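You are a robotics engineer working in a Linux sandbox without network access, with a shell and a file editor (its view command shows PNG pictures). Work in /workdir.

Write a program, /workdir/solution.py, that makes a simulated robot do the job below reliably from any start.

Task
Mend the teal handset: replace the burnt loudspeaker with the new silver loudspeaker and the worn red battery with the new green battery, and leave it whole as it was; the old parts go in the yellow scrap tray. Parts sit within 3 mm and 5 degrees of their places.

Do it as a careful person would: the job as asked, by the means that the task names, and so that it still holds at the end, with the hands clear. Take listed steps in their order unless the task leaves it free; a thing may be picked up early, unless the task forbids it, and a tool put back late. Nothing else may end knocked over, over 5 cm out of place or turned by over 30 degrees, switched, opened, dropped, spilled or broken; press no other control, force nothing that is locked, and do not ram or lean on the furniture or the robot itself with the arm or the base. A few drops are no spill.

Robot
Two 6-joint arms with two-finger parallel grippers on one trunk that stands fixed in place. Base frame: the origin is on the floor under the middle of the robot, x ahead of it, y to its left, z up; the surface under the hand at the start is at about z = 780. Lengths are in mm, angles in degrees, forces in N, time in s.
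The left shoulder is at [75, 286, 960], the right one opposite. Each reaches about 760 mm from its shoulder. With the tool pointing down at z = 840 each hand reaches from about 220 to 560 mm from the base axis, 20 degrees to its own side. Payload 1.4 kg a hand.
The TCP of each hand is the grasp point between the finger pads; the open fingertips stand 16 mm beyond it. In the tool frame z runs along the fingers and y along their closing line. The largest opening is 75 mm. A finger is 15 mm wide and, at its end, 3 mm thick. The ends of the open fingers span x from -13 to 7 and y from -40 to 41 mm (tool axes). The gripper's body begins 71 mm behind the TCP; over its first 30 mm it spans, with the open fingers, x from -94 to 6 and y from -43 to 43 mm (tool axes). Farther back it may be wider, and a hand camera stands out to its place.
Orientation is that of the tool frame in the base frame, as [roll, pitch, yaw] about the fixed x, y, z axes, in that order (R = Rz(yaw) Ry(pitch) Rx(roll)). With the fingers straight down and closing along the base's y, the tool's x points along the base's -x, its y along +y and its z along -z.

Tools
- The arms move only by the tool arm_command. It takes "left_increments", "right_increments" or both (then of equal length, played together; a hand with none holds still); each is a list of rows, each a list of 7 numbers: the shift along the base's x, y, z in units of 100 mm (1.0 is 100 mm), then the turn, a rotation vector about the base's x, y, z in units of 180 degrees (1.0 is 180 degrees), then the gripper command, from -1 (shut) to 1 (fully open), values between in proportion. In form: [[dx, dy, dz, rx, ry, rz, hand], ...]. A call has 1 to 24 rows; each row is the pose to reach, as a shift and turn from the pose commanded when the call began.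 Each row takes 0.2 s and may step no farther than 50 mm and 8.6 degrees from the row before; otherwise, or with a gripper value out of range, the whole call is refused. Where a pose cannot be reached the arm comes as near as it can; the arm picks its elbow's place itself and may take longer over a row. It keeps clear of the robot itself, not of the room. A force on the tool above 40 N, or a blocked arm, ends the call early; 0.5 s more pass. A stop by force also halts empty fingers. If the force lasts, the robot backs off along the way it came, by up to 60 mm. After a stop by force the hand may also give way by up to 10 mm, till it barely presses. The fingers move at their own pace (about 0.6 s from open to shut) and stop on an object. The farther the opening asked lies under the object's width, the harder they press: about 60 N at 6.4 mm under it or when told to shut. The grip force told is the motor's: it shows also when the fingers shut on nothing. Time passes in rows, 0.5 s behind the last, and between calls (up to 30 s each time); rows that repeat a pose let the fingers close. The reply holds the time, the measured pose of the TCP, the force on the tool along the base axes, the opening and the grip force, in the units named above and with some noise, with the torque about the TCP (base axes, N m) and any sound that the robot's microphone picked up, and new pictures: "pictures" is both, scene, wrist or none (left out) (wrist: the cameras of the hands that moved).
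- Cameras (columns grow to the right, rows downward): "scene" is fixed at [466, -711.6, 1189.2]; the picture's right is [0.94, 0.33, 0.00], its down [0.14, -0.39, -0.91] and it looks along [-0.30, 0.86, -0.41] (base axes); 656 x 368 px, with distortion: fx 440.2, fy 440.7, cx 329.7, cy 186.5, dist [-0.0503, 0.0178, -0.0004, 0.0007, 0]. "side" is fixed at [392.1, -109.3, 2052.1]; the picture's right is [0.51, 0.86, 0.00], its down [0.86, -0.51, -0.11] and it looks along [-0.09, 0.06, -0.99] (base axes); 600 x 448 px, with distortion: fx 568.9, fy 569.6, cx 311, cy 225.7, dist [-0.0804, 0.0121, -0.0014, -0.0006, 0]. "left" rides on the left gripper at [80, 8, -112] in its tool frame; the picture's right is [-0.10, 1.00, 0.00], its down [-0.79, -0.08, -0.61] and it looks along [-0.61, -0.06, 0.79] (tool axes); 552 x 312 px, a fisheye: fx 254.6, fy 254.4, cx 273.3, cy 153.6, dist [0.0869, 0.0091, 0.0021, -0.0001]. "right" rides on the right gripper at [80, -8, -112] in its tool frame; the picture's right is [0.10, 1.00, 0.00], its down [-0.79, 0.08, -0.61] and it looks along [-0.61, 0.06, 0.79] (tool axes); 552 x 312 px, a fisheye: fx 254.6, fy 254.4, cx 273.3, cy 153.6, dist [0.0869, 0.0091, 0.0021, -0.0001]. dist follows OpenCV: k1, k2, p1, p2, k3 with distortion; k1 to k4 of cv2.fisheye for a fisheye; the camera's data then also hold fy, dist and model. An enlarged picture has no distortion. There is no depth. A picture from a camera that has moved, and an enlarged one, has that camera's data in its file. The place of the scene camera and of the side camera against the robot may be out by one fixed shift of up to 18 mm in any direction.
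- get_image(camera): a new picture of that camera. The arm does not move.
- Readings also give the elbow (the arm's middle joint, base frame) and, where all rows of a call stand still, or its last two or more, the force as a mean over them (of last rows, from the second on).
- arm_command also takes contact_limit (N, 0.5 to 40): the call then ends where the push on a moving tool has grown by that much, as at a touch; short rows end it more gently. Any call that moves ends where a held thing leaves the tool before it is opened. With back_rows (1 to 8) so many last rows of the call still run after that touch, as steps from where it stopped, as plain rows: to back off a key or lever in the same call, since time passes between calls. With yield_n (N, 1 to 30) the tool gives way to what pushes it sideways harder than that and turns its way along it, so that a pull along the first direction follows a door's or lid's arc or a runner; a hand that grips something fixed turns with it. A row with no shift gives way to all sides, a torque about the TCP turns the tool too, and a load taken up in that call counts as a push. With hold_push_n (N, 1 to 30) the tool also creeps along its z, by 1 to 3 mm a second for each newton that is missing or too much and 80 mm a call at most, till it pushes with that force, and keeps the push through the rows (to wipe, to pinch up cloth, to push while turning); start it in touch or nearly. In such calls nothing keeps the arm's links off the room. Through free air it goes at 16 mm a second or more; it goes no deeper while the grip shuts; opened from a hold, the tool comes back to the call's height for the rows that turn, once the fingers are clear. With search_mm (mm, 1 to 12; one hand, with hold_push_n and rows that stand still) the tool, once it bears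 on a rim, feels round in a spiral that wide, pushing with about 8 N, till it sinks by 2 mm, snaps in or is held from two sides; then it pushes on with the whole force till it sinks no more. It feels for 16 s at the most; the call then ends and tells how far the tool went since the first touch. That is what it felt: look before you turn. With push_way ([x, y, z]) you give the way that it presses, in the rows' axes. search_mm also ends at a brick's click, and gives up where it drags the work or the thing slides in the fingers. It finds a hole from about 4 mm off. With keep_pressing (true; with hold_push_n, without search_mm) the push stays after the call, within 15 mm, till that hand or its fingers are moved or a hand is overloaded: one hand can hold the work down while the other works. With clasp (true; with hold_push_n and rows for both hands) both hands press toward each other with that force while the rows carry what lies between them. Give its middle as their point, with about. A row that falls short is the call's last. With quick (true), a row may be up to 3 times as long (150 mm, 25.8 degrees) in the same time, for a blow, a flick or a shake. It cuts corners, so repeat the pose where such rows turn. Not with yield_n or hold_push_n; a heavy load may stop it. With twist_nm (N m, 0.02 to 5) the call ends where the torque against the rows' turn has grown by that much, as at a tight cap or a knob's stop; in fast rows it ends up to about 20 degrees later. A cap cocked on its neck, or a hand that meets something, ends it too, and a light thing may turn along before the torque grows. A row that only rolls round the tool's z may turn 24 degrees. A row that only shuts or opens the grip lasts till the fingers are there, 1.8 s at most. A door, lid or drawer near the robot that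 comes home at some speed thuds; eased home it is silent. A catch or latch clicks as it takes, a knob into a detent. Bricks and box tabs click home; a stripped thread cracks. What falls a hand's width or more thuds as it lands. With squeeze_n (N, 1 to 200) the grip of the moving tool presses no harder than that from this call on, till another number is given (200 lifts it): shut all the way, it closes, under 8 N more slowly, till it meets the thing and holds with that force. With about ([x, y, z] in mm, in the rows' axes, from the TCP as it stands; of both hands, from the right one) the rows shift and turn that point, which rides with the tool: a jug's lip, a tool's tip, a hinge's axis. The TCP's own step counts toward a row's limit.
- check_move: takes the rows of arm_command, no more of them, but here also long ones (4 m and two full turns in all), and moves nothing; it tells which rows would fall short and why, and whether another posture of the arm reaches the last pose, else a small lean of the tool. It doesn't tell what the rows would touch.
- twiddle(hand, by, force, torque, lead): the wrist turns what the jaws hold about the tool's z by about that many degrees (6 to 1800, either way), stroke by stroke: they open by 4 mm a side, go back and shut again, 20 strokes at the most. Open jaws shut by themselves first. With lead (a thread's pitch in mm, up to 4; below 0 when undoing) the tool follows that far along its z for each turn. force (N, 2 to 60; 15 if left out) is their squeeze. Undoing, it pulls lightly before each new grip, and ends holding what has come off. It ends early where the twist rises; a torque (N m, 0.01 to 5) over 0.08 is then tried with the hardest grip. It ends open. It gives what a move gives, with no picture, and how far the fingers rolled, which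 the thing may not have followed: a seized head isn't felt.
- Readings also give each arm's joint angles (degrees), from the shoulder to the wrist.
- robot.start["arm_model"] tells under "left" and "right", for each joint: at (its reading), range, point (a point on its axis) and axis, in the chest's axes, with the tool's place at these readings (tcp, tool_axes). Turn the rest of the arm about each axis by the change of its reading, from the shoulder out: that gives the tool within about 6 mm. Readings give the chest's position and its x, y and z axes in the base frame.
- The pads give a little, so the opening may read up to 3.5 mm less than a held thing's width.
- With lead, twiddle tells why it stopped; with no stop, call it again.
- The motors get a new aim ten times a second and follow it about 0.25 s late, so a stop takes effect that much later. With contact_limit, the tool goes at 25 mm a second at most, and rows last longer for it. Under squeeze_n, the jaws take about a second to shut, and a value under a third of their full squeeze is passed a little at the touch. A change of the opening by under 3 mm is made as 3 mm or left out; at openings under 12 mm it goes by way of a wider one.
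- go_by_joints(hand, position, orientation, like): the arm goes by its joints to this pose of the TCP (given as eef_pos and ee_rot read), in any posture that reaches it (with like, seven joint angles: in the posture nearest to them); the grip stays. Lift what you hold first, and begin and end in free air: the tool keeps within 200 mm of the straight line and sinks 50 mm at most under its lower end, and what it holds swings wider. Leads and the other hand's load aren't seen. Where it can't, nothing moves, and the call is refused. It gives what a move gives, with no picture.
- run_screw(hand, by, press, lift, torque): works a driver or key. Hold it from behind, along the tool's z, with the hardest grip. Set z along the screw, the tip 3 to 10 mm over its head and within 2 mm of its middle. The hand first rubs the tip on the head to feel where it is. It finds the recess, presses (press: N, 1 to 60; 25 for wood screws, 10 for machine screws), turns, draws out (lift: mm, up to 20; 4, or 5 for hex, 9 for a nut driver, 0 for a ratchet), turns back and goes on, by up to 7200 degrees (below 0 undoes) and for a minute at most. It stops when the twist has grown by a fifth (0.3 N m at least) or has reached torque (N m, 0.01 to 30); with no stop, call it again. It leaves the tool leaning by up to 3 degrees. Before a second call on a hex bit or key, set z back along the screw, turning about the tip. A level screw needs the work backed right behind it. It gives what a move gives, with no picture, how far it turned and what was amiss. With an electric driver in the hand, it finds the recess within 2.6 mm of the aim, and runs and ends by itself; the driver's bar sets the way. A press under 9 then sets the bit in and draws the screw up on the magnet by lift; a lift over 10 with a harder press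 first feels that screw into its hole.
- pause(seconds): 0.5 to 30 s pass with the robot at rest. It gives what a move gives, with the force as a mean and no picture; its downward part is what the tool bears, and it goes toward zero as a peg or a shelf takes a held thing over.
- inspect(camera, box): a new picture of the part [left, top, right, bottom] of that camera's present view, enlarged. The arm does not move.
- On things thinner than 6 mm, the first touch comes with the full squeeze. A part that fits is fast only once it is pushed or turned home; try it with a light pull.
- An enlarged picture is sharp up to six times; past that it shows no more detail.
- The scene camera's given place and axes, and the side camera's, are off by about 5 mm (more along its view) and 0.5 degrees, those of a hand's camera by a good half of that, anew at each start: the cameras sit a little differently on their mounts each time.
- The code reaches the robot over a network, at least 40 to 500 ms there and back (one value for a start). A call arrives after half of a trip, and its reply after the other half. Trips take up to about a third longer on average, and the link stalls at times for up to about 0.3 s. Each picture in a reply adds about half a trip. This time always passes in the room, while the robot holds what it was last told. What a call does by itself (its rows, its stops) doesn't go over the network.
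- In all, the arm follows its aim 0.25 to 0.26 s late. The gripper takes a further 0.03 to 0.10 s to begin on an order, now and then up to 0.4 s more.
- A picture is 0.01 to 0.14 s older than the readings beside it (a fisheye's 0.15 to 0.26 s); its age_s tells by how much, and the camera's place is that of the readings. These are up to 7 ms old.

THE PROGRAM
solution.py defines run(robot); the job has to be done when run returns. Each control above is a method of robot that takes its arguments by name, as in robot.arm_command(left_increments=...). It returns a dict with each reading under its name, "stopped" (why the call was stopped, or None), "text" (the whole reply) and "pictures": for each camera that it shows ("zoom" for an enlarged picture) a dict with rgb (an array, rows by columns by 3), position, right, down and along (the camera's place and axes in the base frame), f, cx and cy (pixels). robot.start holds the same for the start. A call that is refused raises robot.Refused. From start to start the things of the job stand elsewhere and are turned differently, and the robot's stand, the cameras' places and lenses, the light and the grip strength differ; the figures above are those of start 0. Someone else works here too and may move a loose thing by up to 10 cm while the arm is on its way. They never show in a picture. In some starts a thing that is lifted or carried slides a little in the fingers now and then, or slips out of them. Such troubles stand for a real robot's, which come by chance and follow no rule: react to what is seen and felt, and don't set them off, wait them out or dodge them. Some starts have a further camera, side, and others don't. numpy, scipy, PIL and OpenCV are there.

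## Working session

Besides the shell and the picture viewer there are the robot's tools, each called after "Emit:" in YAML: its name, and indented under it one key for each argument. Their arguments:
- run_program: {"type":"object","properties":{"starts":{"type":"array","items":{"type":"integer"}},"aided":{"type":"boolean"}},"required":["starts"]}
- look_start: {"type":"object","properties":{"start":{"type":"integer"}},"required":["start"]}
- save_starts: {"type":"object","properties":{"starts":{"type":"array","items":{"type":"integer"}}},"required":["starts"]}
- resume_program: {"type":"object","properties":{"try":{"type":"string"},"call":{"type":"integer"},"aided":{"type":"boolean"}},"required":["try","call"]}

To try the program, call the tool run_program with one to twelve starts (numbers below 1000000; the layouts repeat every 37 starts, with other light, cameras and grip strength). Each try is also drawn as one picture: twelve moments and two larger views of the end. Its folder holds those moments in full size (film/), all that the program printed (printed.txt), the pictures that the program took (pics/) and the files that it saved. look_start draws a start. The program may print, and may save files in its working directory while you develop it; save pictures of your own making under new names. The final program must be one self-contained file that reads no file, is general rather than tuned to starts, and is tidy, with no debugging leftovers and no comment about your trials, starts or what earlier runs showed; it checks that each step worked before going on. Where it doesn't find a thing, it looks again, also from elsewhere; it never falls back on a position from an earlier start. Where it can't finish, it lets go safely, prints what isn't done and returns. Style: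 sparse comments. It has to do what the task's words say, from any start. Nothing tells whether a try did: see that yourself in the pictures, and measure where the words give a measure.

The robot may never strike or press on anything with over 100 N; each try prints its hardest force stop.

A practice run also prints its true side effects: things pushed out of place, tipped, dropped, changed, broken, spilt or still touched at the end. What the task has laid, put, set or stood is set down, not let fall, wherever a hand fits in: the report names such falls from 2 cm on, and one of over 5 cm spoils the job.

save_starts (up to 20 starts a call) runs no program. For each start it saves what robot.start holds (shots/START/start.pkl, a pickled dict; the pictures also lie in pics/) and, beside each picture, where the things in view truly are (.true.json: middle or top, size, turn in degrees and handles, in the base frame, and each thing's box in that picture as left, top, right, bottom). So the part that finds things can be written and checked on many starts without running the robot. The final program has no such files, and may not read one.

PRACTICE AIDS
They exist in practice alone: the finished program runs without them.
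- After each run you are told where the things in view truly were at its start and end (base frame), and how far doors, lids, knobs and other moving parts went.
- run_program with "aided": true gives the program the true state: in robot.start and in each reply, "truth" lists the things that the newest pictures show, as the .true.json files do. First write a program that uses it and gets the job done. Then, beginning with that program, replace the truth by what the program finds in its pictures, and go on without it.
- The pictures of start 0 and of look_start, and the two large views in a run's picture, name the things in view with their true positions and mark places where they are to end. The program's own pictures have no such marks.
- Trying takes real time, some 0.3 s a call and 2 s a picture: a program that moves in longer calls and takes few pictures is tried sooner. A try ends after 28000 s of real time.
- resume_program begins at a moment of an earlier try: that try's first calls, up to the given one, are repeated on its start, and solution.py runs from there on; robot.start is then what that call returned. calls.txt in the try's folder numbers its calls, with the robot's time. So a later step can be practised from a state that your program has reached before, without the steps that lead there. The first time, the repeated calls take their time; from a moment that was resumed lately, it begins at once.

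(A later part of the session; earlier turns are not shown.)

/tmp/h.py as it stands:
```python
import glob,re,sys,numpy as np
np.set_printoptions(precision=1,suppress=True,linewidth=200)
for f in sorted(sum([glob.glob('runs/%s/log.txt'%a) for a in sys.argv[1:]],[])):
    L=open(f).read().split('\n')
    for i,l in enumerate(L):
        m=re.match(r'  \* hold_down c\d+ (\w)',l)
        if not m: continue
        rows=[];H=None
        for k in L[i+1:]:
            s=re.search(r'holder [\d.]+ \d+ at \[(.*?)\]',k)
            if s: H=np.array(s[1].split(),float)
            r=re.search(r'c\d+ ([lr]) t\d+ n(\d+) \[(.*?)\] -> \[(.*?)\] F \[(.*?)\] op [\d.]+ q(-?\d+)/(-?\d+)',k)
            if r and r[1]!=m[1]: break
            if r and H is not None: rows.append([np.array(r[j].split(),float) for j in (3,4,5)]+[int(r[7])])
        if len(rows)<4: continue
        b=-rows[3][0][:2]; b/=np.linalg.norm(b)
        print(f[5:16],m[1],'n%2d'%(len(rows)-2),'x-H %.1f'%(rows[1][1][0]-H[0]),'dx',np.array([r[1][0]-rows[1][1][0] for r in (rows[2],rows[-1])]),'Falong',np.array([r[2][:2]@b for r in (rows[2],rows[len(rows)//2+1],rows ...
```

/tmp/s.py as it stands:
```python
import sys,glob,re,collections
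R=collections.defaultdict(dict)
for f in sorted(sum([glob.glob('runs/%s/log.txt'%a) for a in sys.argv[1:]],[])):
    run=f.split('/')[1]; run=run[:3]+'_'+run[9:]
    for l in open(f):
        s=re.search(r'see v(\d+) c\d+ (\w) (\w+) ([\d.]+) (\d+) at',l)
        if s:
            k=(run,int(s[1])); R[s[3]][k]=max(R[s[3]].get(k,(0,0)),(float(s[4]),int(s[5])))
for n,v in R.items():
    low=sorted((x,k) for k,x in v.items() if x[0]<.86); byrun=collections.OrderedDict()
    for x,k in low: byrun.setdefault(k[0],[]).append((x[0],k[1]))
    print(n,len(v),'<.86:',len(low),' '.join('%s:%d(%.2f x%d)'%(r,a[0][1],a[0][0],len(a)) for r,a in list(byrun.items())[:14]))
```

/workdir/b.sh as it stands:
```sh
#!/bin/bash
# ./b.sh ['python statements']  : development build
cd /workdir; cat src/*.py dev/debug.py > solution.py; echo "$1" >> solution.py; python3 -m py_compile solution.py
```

Emit:
run_program:
  starts: [112,113,114,115,116,117,118,119,120,121,122,123]

```text
start 112: the program ran to its end; ended at 622 s after 602 calls; force stops 0; side effects: none; picture: runs/064_start112/film.png
truly, at the start (base frame, mm): silver loudspeaker middle [569.0, -84.0, 797.0], turned -102.0 degrees; green battery middle [557.0, -141.0, 797.0], turned -102.0 degrees; teal handset middle [510.0, 100.0, 797.0], turned -90.0 degrees; inner frame middle [510.0, 100.0, 805.0], turned -90.0 degrees; teal cover middle [510.0, 100.0, 809.0], turned -90.0 degrees; yellow scrap tray top [505.0, 290.0, 784.0], turned -90.0 degrees; steel phone holder middle [510.0, 100.0, 789.0], turned -90.0 degrees; yellow scrap tray middle [505.0, 290.0, 790.0], turned -90.0 degrees; speaker board middle [625.0, 100.0, 781.0], turned -90.0 degrees; soldering iron middle [665.0, 226.0, 811.0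], turned 0.0 degrees; spares block middle [555.0, -118.0, 787.0], turned -102.0 degrees; iron rest middle [665.0, 235.0, 800.0], turned -90.0 degrees
truly, at the end (base frame, mm): silver loudspeaker middle [510.0, 141.0, 800.0], turned -90.0 degrees; green battery middle [510.0, 91.0, 806.0], turned -90.0 degrees; teal handset middle [510.0, 99.0, 797.0], turned -90.0 degrees; inner frame middle [510.0, 99.0, 805.0], turned -90.0 degrees; teal cover middle [510.0, 99.0, 809.0], turned -90.0 degrees; burnt loudspeaker middle [505.0, 324.0, 787.0], turned -90.0 degrees; worn red battery middle [504.0, 277.0, 787.0], turned -90.0 degrees; yellow scrap tray top [505.0, 290.0, 784.0], turned -90.0 degrees; yellow scrap tray middle [505.0, 290.0, 790.0], turned -90.0 degrees; iron cord middle [652.0, 498.0, 786.0]
truly, parts that move: top drawer slides from 0 (shut) to 273 (open) mm: 0 at the start, 0 to 0 on the way, 0 at the end
The handset is mended and the old parts are in the scrap tray.

start 113: the program ran to its end; ended at 573 s after 540 calls; force stops 0; side effects: none; picture: runs/064_start113/film.png
truly, at the start (base frame, mm): silver loudspeaker middle [507.0, -185.0, 797.0], turned -70.0 degrees; green battery middle [527.0, -239.0, 797.0], turned -70.0 degrees; teal handset middle [460.0, 0.0, 797.0], turned -90.0 degrees; inner frame middle [460.0, 0.0, 805.0], turned -90.0 degrees; teal cover middle [460.0, 0.0, 809.0], turned -90.0 degrees; yellow scrap tray top [455.0, 190.0, 784.0], turned -90.0 degrees; yellow scrap tray middle [455.0, 190.0, 790.0], turned -90.0 degrees; steel phone holder middle [460.0, 0.0, 789.0], turned -90.0 degrees; soldering iron middle [615.0, 126.0, 811.0], turned 0.0 degrees; speaker board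 middle [575.0, 0.0, 781.0], turned -90.0 degrees; iron rest middle [615.0, 135.0, 800.0], turned -90.0 degrees; spares block middle [513.0, -220.0, 787.0], turned -70.0 degrees; iron cord middle [602.0, 398.0, 786.0]
truly, at the end (base frame, mm): silver loudspeaker middle [458.0, 42.0, 800.0], turned -88.0 degrees; green battery middle [458.0, -9.0, 806.0], turned -90.0 degrees; teal handset middle [458.0, 0.0, 797.0], turned -90.0 degrees; inner frame middle [458.0, 0.0, 805.0], turned -90.0 degrees; teal cover middle [458.0, 0.0, 809.0], turned -90.0 degrees; burnt loudspeaker middle [455.0, 228.0, 787.0], turned -75.0 degrees; worn red battery middle [455.0, 174.0, 787.0], turned -90.0 degrees; yellow scrap tray top [455.0, 190.0, 784.0], turned -90.0 degrees; yellow scrap tray middle [455.0, 190.0, 790.0], turned -90.0 degrees; iron cord middle [602.0, 398.0, 786.0]; spares block middle [513.0, -220.0, 787.0], turned -70.0 degrees
truly, parts that move: station heat knob turns from -120 (shut) to 120 (open) degrees: -120 at the start, -120 to -120 on the way, -120 at the end
The handset is mended and the old parts are in the scrap tray.

start 114: the program ran to its end; ended at 513 s after 522 calls; force stops 0; side effects: none; picture: runs/064_start114/film.png
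truly, at the start (base frame, mm): silver loudspeaker middle [430.0, -233.0, 797.0], turned -80.0 degrees; green battery middle [441.0, -290.0, 797.0], turned -80.0 degrees; teal handset middle [410.0, -50.0, 797.0], turned -90.0 degrees; inner frame middle [410.0, -50.0, 805.0], turned -90.0 degrees; teal cover middle [410.0, -50.0, 809.0], turned -90.0 degrees; yellow scrap tray top [405.0, 140.0, 784.0], turned -90.0 degrees; spares block middle [431.0, -270.0, 787.0], turned -80.0 degrees; yellow scrap tray middle [405.0, 140.0, 790.0], turned -90.0 degrees; steel phone holder middle [410.0, -50.0, 789.0], turned -90.0 degrees; speaker board middle [525.0, -50.0, 781.0], turned -90.0 degrees; soldering iron middle [565.0, 76.0, 811.0], turned 0.0 degrees; iron rest middle [565.0, 85.0, 800.0], turned -90.0 degrees; yellow cloth middle [711.0, -284.0, 783.0], its own corners [[630.0, -212.0, 787.0], [640.0, -359.0, 783.0], [787.0, -354.0, 784.0], [774.0, -211.0, 783.0]], 100% lying open; iron cord middle [552.0, 348.0, 786.0]
truly, at the end (base frame, mm): silver loudspeaker middle [409.0, -8.0, 800.0], turned -90.0 degrees; green battery middle [410.0, -59.0, 806.0], turned -90.0 degrees; teal handset middle [410.0, -50.0, 797.0], turned -90.0 degrees; inner frame middle [410.0, -50.0, 805.0], turned -90.0 degrees; teal cover middle [410.0, -50.0, 809.0], turned -90.0 degrees; burnt loudspeaker middle [403.0, 170.0, 787.0], turned -90.0 degrees; worn red battery middle [404.0, 125.0, 787.0], turned -90.0 degrees; yellow scrap tray top [405.0, 140.0, 784.0], turned -90.0 degrees; spares block middle [431.0, -270.0, 787.0], turned -80.0 degrees; iron cord middle [552.0, 348.0, 786.0]; yellow scrap tray middle [405.0, 140.0, 790.0], turned -90.0 degrees; SIM adapter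 middle [632.0, 373.0, 781.0], turned 4.0 degrees; station heat knob middle [649.0, 364.0, 807.0], turned to -120.0 degrees (shut -120.0, open 120.0)
truly, parts that move: station heat knob turns from -120 (shut) to 120 (open) degrees: -120 at the start, -120 to -120 on the way, -120 at the end
The handset is mended and the old parts are in the scrap tray.

start 115: the program ran to its end; ended at 664 s after 543 calls; force stops 0; side effects: none; picture: runs/064_start115/film.png
truly, at the start (base frame, mm): silver loudspeaker middle [282.0, -222.0, 797.0], turned -82.0 degrees; green battery middle [290.0, -279.0, 797.0], turned -82.0 degrees; teal handset middle [360.0, -50.0, 797.0], turned -90.0 degrees; inner frame middle [360.0, -50.0, 805.0], turned -90.0 degrees; teal cover middle [360.0, -50.0, 809.0], turned -90.0 degrees; yellow scrap tray top [355.0, 140.0, 784.0], turned -90.0 degrees; spares block middle [281.0, -258.0, 787.0], turned -82.0 degrees; steel phone holder middle [360.0, -50.0, 789.0], turned -90.0 degrees; yellow scrap tray middle [355.0, 140.0, 790.0], turned -90.0 degrees; speaker board middle [475.0, -50.0, 781.0], turned -90.0 degrees; soldering iron middle [515.0, 76.0, 811.0], turned 0.0 degrees; iron rest middle [515.0, 85.0, 800.0], turned -90.0 degrees; yellow cloth middle [661.0, -284.0, 783.0], its own corners [[580.0, -212.0, 787.0], [590.0, -359.0, 783.0], [737.0, -354.0, 784.0], [724.0, -211.0, 783.0]], 100% lying open; brass wool middle [625.0, 50.0, 794.0]; brass wool pot middle [625.0, 50.0, 795.0], turned -90.0 degrees; spare battery middle [672.0, -125.0, 782.0], turned 94.0 degrees
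truly, at the end (base frame, mm): silver loudspeaker middle [360.0, -8.0, 800.0], turned -90.0 degrees; green battery middle [359.0, -60.0, 806.0], turned -90.0 degrees; teal handset middle [360.0, -50.0, 797.0], turned -90.0 degrees; inner frame middle [360.0, -50.0, 805.0], turned -90.0 degrees; teal cover middle [360.0, -50.0, 809.0], turned -90.0 degrees; burnt loudspeaker middle [355.0, 178.0, 787.0], turned -90.0 degrees; worn red battery middle [355.0, 125.0, 787.0], turned -90.0 degrees; yellow scrap tray top [355.0, 140.0, 784.0], turned -90.0 degrees; spares block middle [281.0, -258.0, 787.0], turned -82.0 degrees; iron cord middle [502.0, 348.0, 786.0]; yellow scrap tray middle [355.0, 140.0, 790.0], turned -90.0 degrees; SIM adapter middle [582.0, 373.0, 781.0], turned 4.0 degrees; plastic card middle [616.0, 406.0, 780.0], turned -178.0 degrees; sticker film middle [628.0, 454.0, 781.0], turned -166.0 degrees
truly, parts that move: station heat knob turns from -120 (shut) to 120 (open) degrees: -120 at the start, -120 to -120 on the way, -120 at the end
Trouble: the green battery slipped out of the fingers.
The handset is mended and the old parts are in the scrap tray.

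start 116: the program ran to its end; ended at 485 s after 496 calls; force stops 0; side effects: none; picture: runs/064_start116/film.png
truly, at the start (base frame, mm): silver loudspeaker middle [348.0, -190.0, 797.0], turned -117.0 degrees; green battery middle [322.0, -241.0, 797.0], turned -117.0 degrees; teal handset middle [410.0, 0.0, 797.0], turned -90.0 degrees; inner frame middle [410.0, 0.0, 805.0], turned -90.0 degrees; teal cover middle [410.0, 0.0, 809.0], turned -90.0 degrees; yellow scrap tray top [405.0, 190.0, 784.0], turned -90.0 degrees; spares block middle [326.0, -219.0, 787.0], turned -117.0 degrees; yellow scrap tray middle [405.0, 190.0, 790.0], turned -90.0 degrees; steel phone holder middle [410.0, 0.0, 789.0], turned -90.0 degrees; soldering iron middle [565.0, 126.0, 811.0], turned 0.0 degrees; speaker board middle [525.0, 0.0, 781.0], turned -90.0 degrees; iron rest middle [565.0, 135.0, 800.0], turned -90.0 degrees; brass wool middle [675.0, 100.0, 794.0]; brass wool pot middle [675.0, 100.0, 795.0], turned -90.0 degrees; iron cord middle [552.0, 398.0, 786.0]
truly, at the end (base frame, mm): silver loudspeaker middle [409.0, 41.0, 800.0], turned -90.0 degrees; green battery middle [410.0, -10.0, 806.0], turned -90.0 degrees; teal handset middle [410.0, -1.0, 797.0], turned -90.0 degrees; inner frame middle [410.0, -1.0, 805.0], turned -90.0 degrees; teal cover middle [410.0, -1.0, 809.0], turned -90.0 degrees; burnt loudspeaker middle [404.0, 226.0, 787.0], turned -90.0 degrees; worn red battery middle [405.0, 175.0, 787.0], turned -90.0 degrees; yellow scrap tray top [405.0, 190.0, 784.0], turned -90.0 degrees; spares block middle [326.0, -219.0, 787.0], turned -117.0 degrees; iron cord middle [552.0, 398.0, 786.0]; yellow scrap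 tray middle [405.0, 190.0, 790.0], turned -90.0 degrees; SIM adapter middle [632.0, 423.0, 781.0], turned 4.0 degrees; plastic card middle [666.0, 456.0, 780.0], turned -178.0 degrees
The handset is mended and the old parts are in the scrap tray.

start 117: the program ran to its end; ended at 590 s after 526 calls; force stops 0; side effects: none; picture: runs/064_start117/film.png
truly, at the start (base frame, mm): silver loudspeaker middle [398.0, -186.0, 797.0], turned -73.0 degrees; green battery middle [414.0, -242.0, 797.0], turned -73.0 degrees; teal handset middle [410.0, 0.0, 797.0], turned -90.0 degrees; inner frame middle [410.0, 0.0, 805.0], turned -90.0 degrees; teal cover middle [410.0, 0.0, 809.0], turned -90.0 degrees; yellow scrap tray top [405.0, 190.0, 784.0], turned -90.0 degrees; spares block middle [402.0, -222.0, 787.0], turned -73.0 degrees; steel phone holder middle [410.0, 0.0, 789.0], turned -90.0 degrees; yellow scrap tray middle [405.0, 190.0, 790.0], turned -90.0 degrees; speaker board middle [525.0, 0.0, 781.0], turned -90.0 degrees; soldering iron middle [565.0, 126.0, 811.0], turned 0.0 degrees; iron rest middle [565.0, 135.0, 800.0], turned -90.0 degrees
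truly, at the end (base frame, mm): silver loudspeaker middle [410.0, 40.0, 800.0], turned -90.0 degrees; green battery middle [409.0, -11.0, 806.0], turned -90.0 degrees; teal handset middle [409.0, -2.0, 797.0], turned -90.0 degrees; inner frame middle [409.0, -2.0, 805.0], turned -90.0 degrees; teal cover middle [409.0, -2.0, 809.0], turned -90.0 degrees; burnt loudspeaker middle [403.0, 228.0, 787.0], turned -90.0 degrees; worn red battery middle [404.0, 173.0, 787.0], turned -90.0 degrees; yellow scrap tray top [405.0, 190.0, 784.0], turned -90.0 degrees; spares block middle [402.0, -222.0, 787.0], turned -73.0 degrees; iron cord middle [552.0, 398.0, 786.0]; yellow scrap tray middle [405.0, 190.0, 790.0], turned -90.0 degrees; SIM adapter middle [632.0, 423.0, 781.0], turned 4.0 degrees; plastic card middle [666.0, 456.0, 780.0], turned -178.0 degrees
The handset is mended and the old parts are in the scrap tray.

start 118: the program ran to its end; ended at 688 s after 592 calls; force stops 0; side effects: none; picture: runs/064_start118/film.png
truly, at the start (base frame, mm): silver loudspeaker middle [410.0, -139.0, 797.0], turned -104.0 degrees; green battery middle [396.0, -195.0, 797.0], turned -104.0 degrees; teal handset middle [410.0, 50.0, 797.0], turned -90.0 degrees; inner frame middle [410.0, 50.0, 805.0], turned -90.0 degrees; teal cover middle [410.0, 50.0, 809.0], turned -90.0 degrees; yellow scrap tray top [405.0, 240.0, 784.0], turned -90.0 degrees; spares block middle [396.0, -173.0, 787.0], turned -104.0 degrees; yellow scrap tray middle [405.0, 240.0, 790.0], turned -90.0 degrees; steel phone holder middle [410.0, 50.0, 789.0], turned -90.0 degrees; soldering iron middle [565.0, 176.0, 811.0], turned 0.0 degrees; speaker board middle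 [525.0, 50.0, 781.0], turned -90.0 degrees; iron rest middle [565.0, 185.0, 800.0], turned -90.0 degrees; brass wool middle [675.0, 150.0, 794.0]; brass wool pot middle [675.0, 150.0, 795.0], turned -90.0 degrees; iron cord middle [552.0, 448.0, 786.0]
truly, at the end (base frame, mm): silver loudspeaker middle [409.0, 91.0, 800.0], turned -89.0 degrees; green battery middle [410.0, 40.0, 806.0], turned -90.0 degrees; teal handset middle [410.0, 49.0, 797.0], turned -90.0 degrees; inner frame middle [410.0, 49.0, 805.0], turned -90.0 degrees; teal cover middle [410.0, 49.0, 809.0], turned -90.0 degrees; burnt loudspeaker middle [405.0, 277.0, 787.0], turned -90.0 degrees; worn red battery middle [406.0, 224.0, 787.0], turned -90.0 degrees; yellow scrap tray top [405.0, 240.0, 784.0], turned -90.0 degrees; yellow scrap tray middle [405.0, 240.0, 790.0], turned -90.0 degrees; iron cord middle [552.0, 448.0, 786.0]; spares block middle [396.0, -173.0, 787.0], turned -104.0 degrees; SIM adapter middle [632.0, 473.0, 781.0], turned 4.0 degrees; soldering iron middle [565.0, 176.0, 811.0], turned 0.0 degrees; plastic card middle [666.0, 506.0, 780.0], turned -178.0 degrees
truly, parts that move: station heat knob turns from -120 (shut) to 120 (open) degrees: -120 at the start, -120 to -120 on the way, -120 at the end
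Trouble: the green battery slipped out of the fingers.
The handset is mended and the old parts are in the scrap tray.

start 119: the program ran to its end; ended at 764 s after 620 calls; force stops 0; side effects: none; picture: runs/064_start119/film.png
truly, at the start (base frame, mm): silver loudspeaker middle [467.0, -103.0, 797.0], turned -75.0 degrees; green battery middle [481.0, -160.0, 797.0], turned -75.0 degrees; teal handset middle [510.0, 50.0, 797.0], turned -90.0 degrees; inner frame middle [510.0, 50.0, 805.0], turned -90.0 degrees; teal cover middle [510.0, 50.0, 809.0], turned -90.0 degrees; yellow scrap tray top [505.0, 240.0, 784.0], turned -90.0 degrees; steel phone holder middle [510.0, 50.0, 789.0], turned -90.0 degrees; yellow scrap tray middle [505.0, 240.0, 790.0], turned -90.0 degrees; spares block middle [470.0, -140.0, 787.0], turned -75.0 degrees; speaker board middle [625.0, 50.0, 781.0], turned -90.0 degrees; soldering iron middle [665.0, 176.0, 811.0], turned 0.0 degrees; iron rest middle [665.0, 185.0, 800.0], turned -90.0 degrees
truly, at the end (base frame, mm): silver loudspeaker middle [507.0, 93.0, 800.0], turned -91.0 degrees; green battery middle [507.0, 42.0, 806.0], turned -90.0 degrees; teal handset middle [507.0, 52.0, 797.0], turned -90.0 degrees; inner frame middle [507.0, 52.0, 805.0], turned -90.0 degrees; teal cover middle [507.0, 52.0, 809.0], turned -90.0 degrees; burnt loudspeaker middle [505.0, 276.0, 787.0], turned -90.0 degrees; worn red battery middle [505.0, 226.0, 787.0], turned -90.0 degrees; yellow scrap tray top [505.0, 240.0, 784.0], turned -90.0 degrees; yellow scrap tray middle [505.0, 240.0, 790.0], turned -90.0 degrees; iron cord middle [652.0, 448.0, 786.0]; spares block middle [470.0, -140.0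, 787.0], turned -75.0 degrees
The handset is mended and the old parts are in the scrap tray.

start 120: the program ran to its end; ended at 540 s after 506 calls; force stops 0; side effects: none; picture: runs/064_start120/film.png
truly, at the start (base frame, mm): silver loudspeaker middle [268.0, -89.0, 797.0], turned -65.0 degrees; green battery middle [293.0, -141.0, 797.0], turned -65.0 degrees; teal handset middle [360.0, 100.0, 797.0], turned -90.0 degrees; inner frame middle [360.0, 100.0, 805.0], turned -90.0 degrees; teal cover middle [360.0, 100.0, 809.0], turned -90.0 degrees; yellow scrap tray top [355.0, 290.0, 784.0], turned -90.0 degrees; spares block middle [278.0, -124.0, 787.0], turned -65.0 degrees; steel phone holder middle [360.0, 100.0, 789.0], turned -90.0 degrees; yellow scrap tray middle [355.0, 290.0, 790.0], turned -90.0 degrees; speaker board middle [475.0, 100.0, 781.0], turned -90.0 degrees; soldering iron middle [515.0, 226.0, 811.0], turned 0.0 degrees; iron rest middle [515.0, 235.0, 800.0], turned -90.0 degrees; brass wool middle [625.0, 200.0, 794.0]; brass wool pot middle [625.0, 200.0, 795.0], turned -90.0 degrees; screw dish middle [645.0, 300.0, 787.0], turned -90.0 degrees; iron cord middle [502.0, 498.0, 786.0]
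truly, at the end (base frame, mm): silver loudspeaker middle [360.0, 141.0, 800.0], turned -90.0 degrees; green battery middle [360.0, 91.0, 806.0], turned -90.0 degrees; teal handset middle [360.0, 100.0, 797.0], turned -90.0 degrees; inner frame middle [360.0, 100.0, 805.0], turned -90.0 degrees; teal cover middle [360.0, 100.0, 809.0], turned -90.0 degrees; burnt loudspeaker middle [356.0, 325.0, 787.0], turned -90.0 degrees; worn red battery middle [356.0, 274.0, 787.0], turned -90.0 degrees; yellow scrap tray top [355.0, 290.0, 784.0], turned -90.0 degrees; yellow scrap tray middle [355.0, 290.0, 790.0], turned -90.0 degrees; iron cord middle [502.0, 498.0, 786.0]; soldering iron middle [515.0, 226.0, 811.0], turned 0.0 degrees; iron rest middle [515.0, 235.0, 800.0], turned -90.0 degrees; spares block middle [278.0, -124.0, 787.0], turned -65.0 degrees; plastic card middle [616.0, 556.0, 780.0], turned -178.0 degrees; soldering station middle [638.0, 494.0, 805.0], turned -148.0 degrees; steel phone holder middle [360.0, 100.0, 789.0], turned -90.0 degrees
truly, parts that move: station heat knob turns from -120 (shut) to 120 (open) degrees: -120 at the start, -120 to -120 on the way, -120 at the end
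Trouble: the inner frame is not where it was.
Trouble: the inner frame has been moved.
The handset is mended and the old parts are in the scrap tray.

start 121: the program ran to its end; ended at 476 s after 499 calls; force stops 0; side effects: none; picture: runs/064_start121/film.png
truly, at the start (base frame, mm): silver loudspeaker middle [314.0, -173.0, 797.0], turned -105.0 degrees; green battery middle [300.0, -229.0, 797.0], turned -105.0 degrees; teal handset middle [360.0, 0.0, 797.0], turned -90.0 degrees; inner frame middle [360.0, 0.0, 805.0], turned -90.0 degrees; teal cover middle [360.0, 0.0, 809.0], turned -90.0 degrees; yellow scrap tray top [355.0, 190.0, 784.0], turned -90.0 degrees; spares block middle [299.0, -206.0, 787.0], turned -105.0 degrees; yellow scrap tray middle [355.0, 190.0, 790.0], turned -90.0 degrees; steel phone holder middle [360.0, 0.0, 789.0], turned -90.0 degrees; soldering iron middle [515.0, 126.0, 811.0], turned 0.0 degrees; iron rest middle [515.0, 135.0, 800.0], turned -90.0 degrees; speaker board middle [475.0, 0.0, 781.0], turned -90.0 degrees; brass wool middle [625.0, 100.0, 794.0]; brass wool pot middle [625.0, 100.0, 795.0], turned -90.0 degrees; iron cord middle [502.0, 398.0, 786.0]; screw dish middle [645.0, 200.0, 787.0], turned -90.0 degrees
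truly, at the end (base frame, mm): silver loudspeaker middle [360.0, 42.0, 800.0], turned -90.0 degrees; green battery middle [360.0, -9.0, 806.0], turned -90.0 degrees; teal handset middle [360.0, 0.0, 797.0], turned -90.0 degrees; inner frame middle [360.0, 0.0, 805.0], turned -90.0 degrees; teal cover middle [360.0, 0.0, 809.0], turned -90.0 degrees; burnt loudspeaker middle [357.0, 226.0, 787.0], turned -92.0 degrees; worn red battery middle [355.0, 175.0, 787.0], turned -90.0 degrees; yellow scrap tray top [355.0, 190.0, 784.0], turned -90.0 degrees; iron cord middle [502.0, 398.0, 786.0]; spares block middle [299.0, -207.0, 787.0], turned -105.0 degrees; yellow scrap tray middle [355.0, 190.0, 790.0], turned -90.0 degrees; SIM adapter middle [582.0, 423.0, 781.0], turned 4.0 degrees; station heat knob middle [599.0, 414.0, 807.0], turned to -120.0 degrees (shut -120.0, open 120.0); plastic card middle [616.0, 456.0, 780.0], turned -178.0 degrees; sticker film middle [628.0, 504.0, 781.0], turned -166.0 degrees; soldering station middle [638.0, 394.0, 805.0], turned -148.0 degrees
truly, parts that move: station heat knob turns from -120 (shut) to 120 (open) degrees: -120 at the start, -120 to -120 on the way, -120 at the end
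The handset is mended and the old parts are in the scrap tray.

start 122: the program ran to its end; ended at 561 s after 577 calls; force stops 0; side effects: none; picture: runs/064_start122/film.png
truly, at the start (base frame, mm): silver loudspeaker middle [489.0, -123.0, 797.0], turned -82.0 degrees; green battery middle [496.0, -181.0, 797.0], turned -82.0 degrees; teal handset middle [460.0, 50.0, 797.0], turned -90.0 degrees; inner frame middle [460.0, 50.0, 805.0], turned -90.0 degrees; teal cover middle [460.0, 50.0, 809.0], turned -90.0 degrees; yellow scrap tray top [455.0, 240.0, 784.0], turned -90.0 degrees; yellow scrap tray middle [455.0, 240.0, 790.0], turned -90.0 degrees; steel phone holder middle [460.0, 50.0, 789.0], turned -90.0 degrees; soldering iron middle [615.0, 176.0, 811.0], turned 0.0 degrees; speaker board middle [575.0, 50.0, 781.0], turned -90.0 degrees; iron rest middle [615.0, 185.0, 800.0], turned -90.0 degrees; spares block middle [488.0, -160.0, 787.0], turned -82.0 degrees
truly, at the end (base frame, mm): silver loudspeaker middle [458.0, 89.0, 800.0], turned -90.0 degrees; green battery middle [458.0, 39.0, 806.0], turned -90.0 degrees; teal handset middle [458.0, 48.0, 797.0], turned -90.0 degrees; inner frame middle [458.0, 48.0, 805.0], turned -90.0 degrees; teal cover middle [458.0, 48.0, 809.0], turned -90.0 degrees; burnt loudspeaker middle [456.0, 276.0, 787.0], turned -90.0 degrees; worn red battery middle [456.0, 223.0, 787.0], turned -90.0 degrees; yellow scrap tray top [455.0, 240.0, 784.0], turned -90.0 degrees; yellow scrap tray middle [455.0, 240.0, 790.0], turned -90.0 degrees; iron cord middle [602.0, 448.0, 786.0]; spares block middle [488.0, -160.0, 787.0], turned -82.0 degrees
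truly, parts that move: top drawer slides from 0 (shut) to 273 (open) mm: 0 at the start, 0 to 0 on the way, 0 at the end
The handset is mended and the old parts are in the scrap tray.

start 123: the program ran to its end; ended at 667 s after 555 calls; force stops 0; side effects: none; picture: runs/064_start123/film.png
truly, at the start (base frame, mm): silver loudspeaker middle [442.0, -59.0, 797.0], turned -65.0 degrees; green battery middle [466.0, -112.0, 797.0], turned -65.0 degrees; teal handset middle [460.0, 100.0, 797.0], turned -90.0 degrees; inner frame middle [460.0, 100.0, 805.0], turned -90.0 degrees; teal cover middle [460.0, 100.0, 809.0], turned -90.0 degrees; yellow scrap tray top [455.0, 290.0, 784.0], turned -90.0 degrees; steel phone holder middle [460.0, 100.0, 789.0], turned -90.0 degrees; spares block middle [452.0, -94.0, 787.0], turned -65.0 degrees; yellow scrap tray middle [455.0, 290.0, 790.0], turned -90.0 degrees; speaker board middle [575.0, 100.0, 781.0], turned -90.0 degrees; soldering iron middle [615.0, 226.0, 811.0], turned 0.0 degrees; iron rest middle [615.0, 235.0, 800.0], turned -90.0 degrees
truly, at the end (base frame, mm): silver loudspeaker middle [460.0, 142.0, 800.0], turned -91.0 degrees; green battery middle [459.0, 90.0, 806.0], turned -90.0 degrees; teal handset middle [460.0, 100.0, 797.0], turned -90.0 degrees; inner frame middle [460.0, 100.0, 805.0], turned -90.0 degrees; teal cover middle [460.0, 100.0, 809.0], turned -90.0 degrees; burnt loudspeaker middle [455.0, 319.0, 787.0], turned -90.0 degrees; worn red battery middle [455.0, 270.0, 787.0], turned -90.0 degrees; yellow scrap tray top [455.0, 290.0, 784.0], turned -90.0 degrees; yellow scrap tray middle [455.0, 290.0, 790.0], turned -90.0 degrees;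 iron cord middle [602.0, 498.0, 786.0]; soldering iron middle [615.0, 226.0, 811.0], turned 0.0 degrees
truly, parts that move: station heat knob turns from -120 (shut) to 120 (open) degrees: -120 at the start, -120 to -120 on the way, -120 at the end; top drawer slides from 0 (shut) to 273 (open) mm: 0 at the start, 0 to 0 on the way, 0 at the end
The handset is mended and the old parts are in the scrap tray.
```

```bash
cd /workdir; for s in 115 118; do echo == $s; grep -B9 -A8 "PRINT Trouble" runs/064_start$s/log.txt | grep -v pause | cut -c1-260; done
```

```text
== 115
      see v96 c397 r green_battery 0.99 153 at [ 293.73 -265.62   16.34] [ 1.59  2.   12.04] moved [ 0.57 -0.86  0.25]
        c398 r t503 n2 [  0.4   0.  -18.8] -> [ 293.8 -282.    43.7] F [-0.1 -0.3  1. ] op 52.0 q135/42 L5
      see v97 c400 r green_battery 1.00 154 at [ 293.87 -265.96   15.96] [ 1.59  1.98 12.  ] moved [ 0.08 -0.37 -0.37]
        c401 r t506 n3 [ -0.5   0.2 -11.7] -> [ 293.9 -281.5   31.8] F [ 0.  -0.1  0.8] op 52.0 q136/39 L5
      see v98 c403 r green_battery 1.00 154 at [ 294.37 -265.24   16.14] [ 1.63  2.02 12.14] moved [0.63 0.6  0.18]
        c404 r t509 n3 [0. 0. 0.] -> [ 293.8 -281.2   31.7] F [ 1.3 -0.5  1.9] op 41.0 q136/39 L5
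        c405 r t511 n4 [ 0.8  0.2 33.2] -> [ 293.8 -281.    64.3] F [ 0.3 -0.6 -1.3] op 0.0 q132/47 L5  > stopped in row 4 (right hand): the held thing left the tool; the commanded pose is now the measured one
PRINT Trouble: the green battery slipped out of the fingers.
  * let_go c405
        c406 r t512 n1 [ 0.  0. 24.] -> [ 293.6 -282.5   87.9] F [ 0.8 -0.6 -1.8] op 0.0 q129/53 L5
  * install c407 green battery
  * take c407 green battery right lean 0 yaw 0
  * find c407 green battery 
        c408 r t514 n1 [-1.1  2.5 15.5] -> [ 292.  -279.7  104.1] F [ 0.8 -0.5 -1.2] op 75.0 q129/56 L3
== 118
      see v104 c438 r green_battery 0.99 152 at [ 388.47 -194.14   17.14] [ -1.41  -0.36 -14.54] moved [-0.13  1.62 -0.4 ]
        c439 r t524 n2 [  0.1   0.8 -19.7] -> [ 396.3 -188.4   46. ] F [-0.3 -0.8  1. ] op 52.1 q110/38 L9
      see v105 c441 r green_battery 0.99 152 at [ 388.27 -193.56   17.26] [ -1.38  -0.35 -14.51] moved [-0.34  0.51  0.13]
        c442 r t527 n3 [ -0.1   0.4 -11. ] -> [ 396.1 -188.5   34.5] F [-2.8 -1.   0. ] op 52.1 q111/35 L9
      see v106 c444 r green_battery 0.99 152 at [ 388.69 -193.22   17.28] [ -1.34  -0.41 -14.55] moved [0.32 0.43 0.03]
        c445 r t530 n3 [0. 0. 0.] -> [ 396.1 -188.4   34.7] F [-0.5 -0.4  0.7] op 40.9 q111/35 L9
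        c446 r t532 n4 [ 0.  -0.3 31.6] -> [ 396.2 -188.1   65.4] F [ 1.7 -0.3 -1.2] op 0.0 q108/42 L9  > stopped in row 4 (right hand): the held thing left the tool; the commanded pose is now the measured one
PRINT Trouble: the green battery slipped out of the fingers.
  * let_go c446
        c447 r t533 n1 [ 0.   0.  24.2] -> [ 395.8 -188.6   88.7] F [-0.5 -0.2 -1.2] op 0.0 q105/47 L9
  * install c448 green battery
  * take c448 green battery right lean 6 yaw 0
  * find c448 green battery 
        c449 r t535 n1 [ 1.2  2.2 14.9] -> [ 397.4 -186.3  104.6] F [-3.1 -1.5  0.4] op 74.6 q99/54 L5
```

```bash
cd /workdir && python3 /tmp/h.py '064*'; python3 /tmp/s.py '064*' | cut -c1-220; grep "handset\|holder\|STEP\|hold_down\|pop\|snap" runs/064_start119/log.txt | awk '$1=="see"{ if ($4!=side || $2 ~ /[05]$/) print $2,$3,$4,$5,$6,$9,$10,$11,$12; side=$4; next} {print substr($0,1,60)}' | head -70
```

```text
064_start11 r n14 x-H -50.6 dx [ 1.5 -0.2] Falong [-2.  -2.7 -6.6] Fz 19 q5 -29 -33
064_start11 r n14 x-H -44.1 dx [ 1.5 -1.1] Falong [-2.2 -1.  -2.5] Fz 17 q5 -44 -51
064_start11 r n 9 x-H -48.5 dx [2.8 0.3] Falong [-0.5 -6.5 -3.5] Fz 18 q5 -31 -38
064_start11 r n 8 x-H -48.1 dx [1.5 4.4] Falong [-2.  -8.  -5.3] Fz 21 q5 -15 -20
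064_start11 r n 6 x-H -48.6 dx [3.5 4.7] Falong [-1.2 -1.7 -4.3] Fz 17 q5 -15 -21
064_start11 r n 8 x-H -48.6 dx [2.1 1.9] Falong [-1.6 -2.4 -5.2] Fz 16 q5 -38 -44
064_start11 r n 9 x-H -45.5 dx [1.5 1.4] Falong [-2.4 -1.3 -3.6] Fz 17 q5 -37 -44
064_start11 r n 9 x-H -46.4 dx [3.  3.5] Falong [-0.4  1.1 -4.6] Fz 16 q5 -36 -42
064_start11 r n10 x-H -53.9 dx [ 2.1 -1.8] Falong [-1.8 -1.6 -1.4] Fz 16 q5 -39 -46
064_start11 r n10 x-H -53.2 dx [ 1.6 -2.5] Falong [-1.5 -2.3 -3.3] Fz 16 q5 -38 -45
064_start11 r n16 x-H -44.7 dx [ 3.5 -1.3] Falong [-3.5  2.   5.1] Fz 12 q5 -34 -40
064_start11 r n14 x-H -44.1 dx [2.2 0. ] Falong [-2.4  0.6 -2.7] Fz 16 q5 -34 -41
064_start12 r n 7 x-H -43.8 dx [1.7 2.5] Falong [-1.5 -0.9 -1.6] Fz 16 q5 3 0
064_start12 r n 7 x-H -41.8 dx [1.4 2.3] Falong [-3.1 -1.7 -1.3] Fz 20 q5 -9 -12
064_start12 r n13 x-H -44.5 dx [2.5 0.5] Falong [-2.5 -2.2 -5.5] Fz 19 q5 -37 -44
064_start12 r n12 x-H -52.4 dx [ 1.7 -3.5] Falong [-3.1  0.1 -6.8] Fz 18 q5 -35 -40
handset 686 <.86: 39 064_122:0(0.18 x5) 064_119:0(0.21 x12) 064_112:0(0.44 x1) 064_113:0(0.53 x4) 064_118:0(0.61 x8) 064_117:107(0.74 x3) 064_116:100(0.74 x4) 064_123:115(0.81 x1) 064_114:106(0.81 x1)
green_battery 201 <.86: 3 064_122:6(0.30 x1) 064_115:4(0.51 x2)
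scrap_tray 95 <.86: 14 064_122:13(0.06 x2) 064_119:11(0.09 x3) 064_120:9(0.20 x1) 064_112:11(0.44 x2) 064_113:13(0.45 x3) 064_117:9(0.70 x2) 064_114:142(0.85 x1)
cover 191 <.86: 0 
red_battery 48 <.86: 0 
holder 16 <.86: 0 
inner_frame 185 <.86: 25 064_120:78(0.26 x2) 064_119:85(0.80 x14) 064_113:82(0.82 x9)
burnt_loudspeaker 48 <.86: 0 
silver_loudspeaker 275 <.86: 0 
STEP 0 call 0
  * find c0 handset 
v0 c6 r handset 0.21 [491.96 32.44 46.32] [-3.63
STEP 1 call 21
STEP 2 call 26
  * find c26 handset 
v7 c31 l handset 0.96 [507.86 58.19 22.17] [-1.58
STEP 3 call 42
STEP 4 call 53
  * find c53 handset 
v20 c69 l handset 0.85 [513.1 57.03 20.43] [-0.04
  * hold_down c77 right 16
v21 c81 r holder 0.99 [508.78 55.69 10.42] [-1.49
        c104 l t131 n3 [0.  0.  2.5] -> [509.7  66.3  45.6] 
STEP 5 call 123
  * find c123 handset 
v23 c127 l handset 0.88 [510.23 56.76 18.55] [0.22
v25 c133 l handset 0.87 [509.89 58.07 18.68] [0.33
STEP 6 call 162
  * find c162 handset 
v35 c171 l handset 0.89 [509.98 54.53 18.85] [
  * hold_down c184 right 16
v38 c187 r holder 0.99 [507.96 56.15 10.45] [-1.47
        c210 l t277 n3 [0.  0.  2.5] -> [508.9  66.4  49.6] 
STEP 7 call 229
  * find c229 handset 
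v40 c232 l handset 0.86 [510.29 62.94 16.84] [0.33
STEP 8 call 270
  * carry_over c332 left handset 
v65 c340 l handset 0.87 [510.56 56.51 18.18] [
v75 c360 l handset 0.95 [510.28 56.46 17.96] [
v80 c374 l handset 0.83 [511.13 56.68 17.2 ]
STEP 9 call 376
  * carry_over c395 left handset 
v90 c399 l handset 0.90 [509.32 60.55 17.19] [
        c433 l t554 n3 [ 0.  0. -3.] -> [507.9  56.3  34.2] 
STEP 10 call 442
  * carry_over c495 left handset 
v120 c508 l handset 0.85 [509.97 56.34 18.82] [0.65
STEP 11 call 532
  * carry_over c551 left handset 
v145 c567 l handset 0.98 [509.78 56.47 19.13] [
        c597 l t740 n3 [ 0.  0. -3.] -> [508.8  56.3  44.8] 
v155 c606 l handset 0.95 [510.58 57.13 18.75] [
STEP 12 call 606
STEP 13 call 612
STEP 14 call 618
PRINT The handset is mended and the old parts are in the scr
```

```bash
cd /workdir && awk '/hold_down c77/,/c110 /' runs/064_start119/log.txt | grep -v pause | cut -c7-150
```

```text
ld_down c77 right 16
  c78 r t98 n16 [ 162.3  495.1 -106. ] -> [420.7   9.4  83. ] F [-0.7 -0.4  2.1] op 0.0 q133/-32 L56
see v21 c81 r holder 0.99 241 at [508.78  55.69  10.42] [-1.49 -0.09  0.92] moved [-3.29  1.17 -2.74]
  c82 r t102 n2 [ 36.3  38.8 -41.6] -> [456.   49.6  41.9] F [-1.2 -1.9  2.2] op 0.0 q119/-33 L55
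  c85 r t106 n4 [  6.6   4.8 -16.5] -> [464.1  55.4  25.2] F [ 0.1 -0.5  1.9] op 0.0 q116/-34 L55
  c87 r t108 n3 [ 0.  0. -8.] -> [467.6  58.1  23.5] F [-3.2 -1.6  4.8] op 0.0 q115/-36 L56
  c88 r t109 n3 [-3.3 -2.8 -4.9] -> [467.3  57.3  23.4] F [-1.   0.4  3.9] op 0.0 q116/-39 L58
  c89 r t111 n3 [-2.4 -2.  -5. ] -> [467.1  57.8  23.1] F [0.7 0.5 3.7] op 0.0 q116/-40 L58
  c90 r t112 n3 [-2.  -1.7 -5. ] -> [466.7  58.6  22.6] F [-1.4 -0.7  4.7] op 0.0 q116/-39 L58
  c91 r t113 n3 [-2.7 -2.3 -4.9] -> [466.4  59.3  22.1] F [-0.3 -1.2  6.2] op 0.0 q116/-39 L57
  c92 r t115 n3 [-2.5 -2.2 -4.9] -> [465.9  58.6  21.5] F [-1.2  0.9  7. ] op 0.0 q116/-39 L58
  c93 r t116 n3 [-2.3 -2.  -5. ] -> [466.5  57.8  20.7] F [-2.4  0.2  7.8] op 0.0 q116/-39 L58
  c94 r t117 n3 [-2.7 -2.4 -4.9] -> [465.7  57.7  19.7] F [-3.1 -2.2 10. ] op 0.0 q116/-39 L57
  c95 r t119 n3 [-3.4 -2.9 -4.9] -> [465.4  57.3  19. ] F [ 1.2  1.7 10.3] op 0.0 q116/-40 L58
  c96 r t120 n3 [-1.6 -1.4 -5. ] -> [466.5  57.9  18.2] F [-6.9 -4.8 15. ] op 0.0 q116/-39 L57
  c97 r t121 n3 [-4.8 -4.1 -4.9] -> [465.3  57.   17.6] F [ 0.7  2.2 11.6] op 0.0 q117/-41 L58
  c98 r t123 n3 [-1.7 -1.4 -5. ] -> [466.2  57.5  17.3] F [-7.6 -4.3 18.1] op 0.0 q116/-40 L58
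  c99 r t124 n3 [-4.9 -4.2  0.1] -> [462.8  55.8  16.2] F [ 3.4  2.6 11.2] op 0.0 q117/-39 L57
  c100 r t125 n3 [-1.3 -1.1 -5. ] -> [462.   56.1  15.3] F [ 2.9  1.8 14.1] op 0.0 q117/-40 L57
  c101 r t127 n3 [-1.3 -1.1 -5. ] -> [464.7  56.7  15.8] F [-5.  -3.4 19.1] op 0.0 q116/-41 L58
  c102 r t128 n3 [-4.1 -3.5  0.1] -> [462.8  55.4  15.1] F [ 3.6  3.6 12.5] op 0.0 q117/-40 L57
  c103 l t129 n3 [0.  0.  2.5] -> [509.3  66.7  42.7] F [-3.7  2.  -2.6] op 53.8 q47/67 L18
  c104 l t131 n3 [0.  0.  2.5] -> [509.7  66.3  45.6] F [-2.2  1.6 -0.6] op 53.8 q46/68 L18  > heard: pop
  c105 r t135 n16 [34.7 30.1 72.2] -> [459.6  50.9  25.5] F [-0.1  0.4 -2.5] op 0.0 q118/-36 L55
  c106 r t136 n4 [-43.9 -36.4  48.7] -> [415.3  15.5  73.1] F [ 1.8  1.4 -2.2] op 0.0 q132/-33 L55
  c108 r t138 n1 [ 0.  -0.   9.1] -> [414.1  14.9  81.6] F [ 1.2  0.6 -1.3] op 0.0 q132/-31 L55
  c110 r t144 n16 [-154.9 -497.7  106. ] -> [ 260.2 -481.9  187.9] F [-2.1  1.8 -0.7] op 0.0 q110/72 L1
```

```bash
cd /workdir && ./b.sh 'TRIES=8; NDROPS=2; SEED=7; LIFT=.5'
```

```text
(no output)
```

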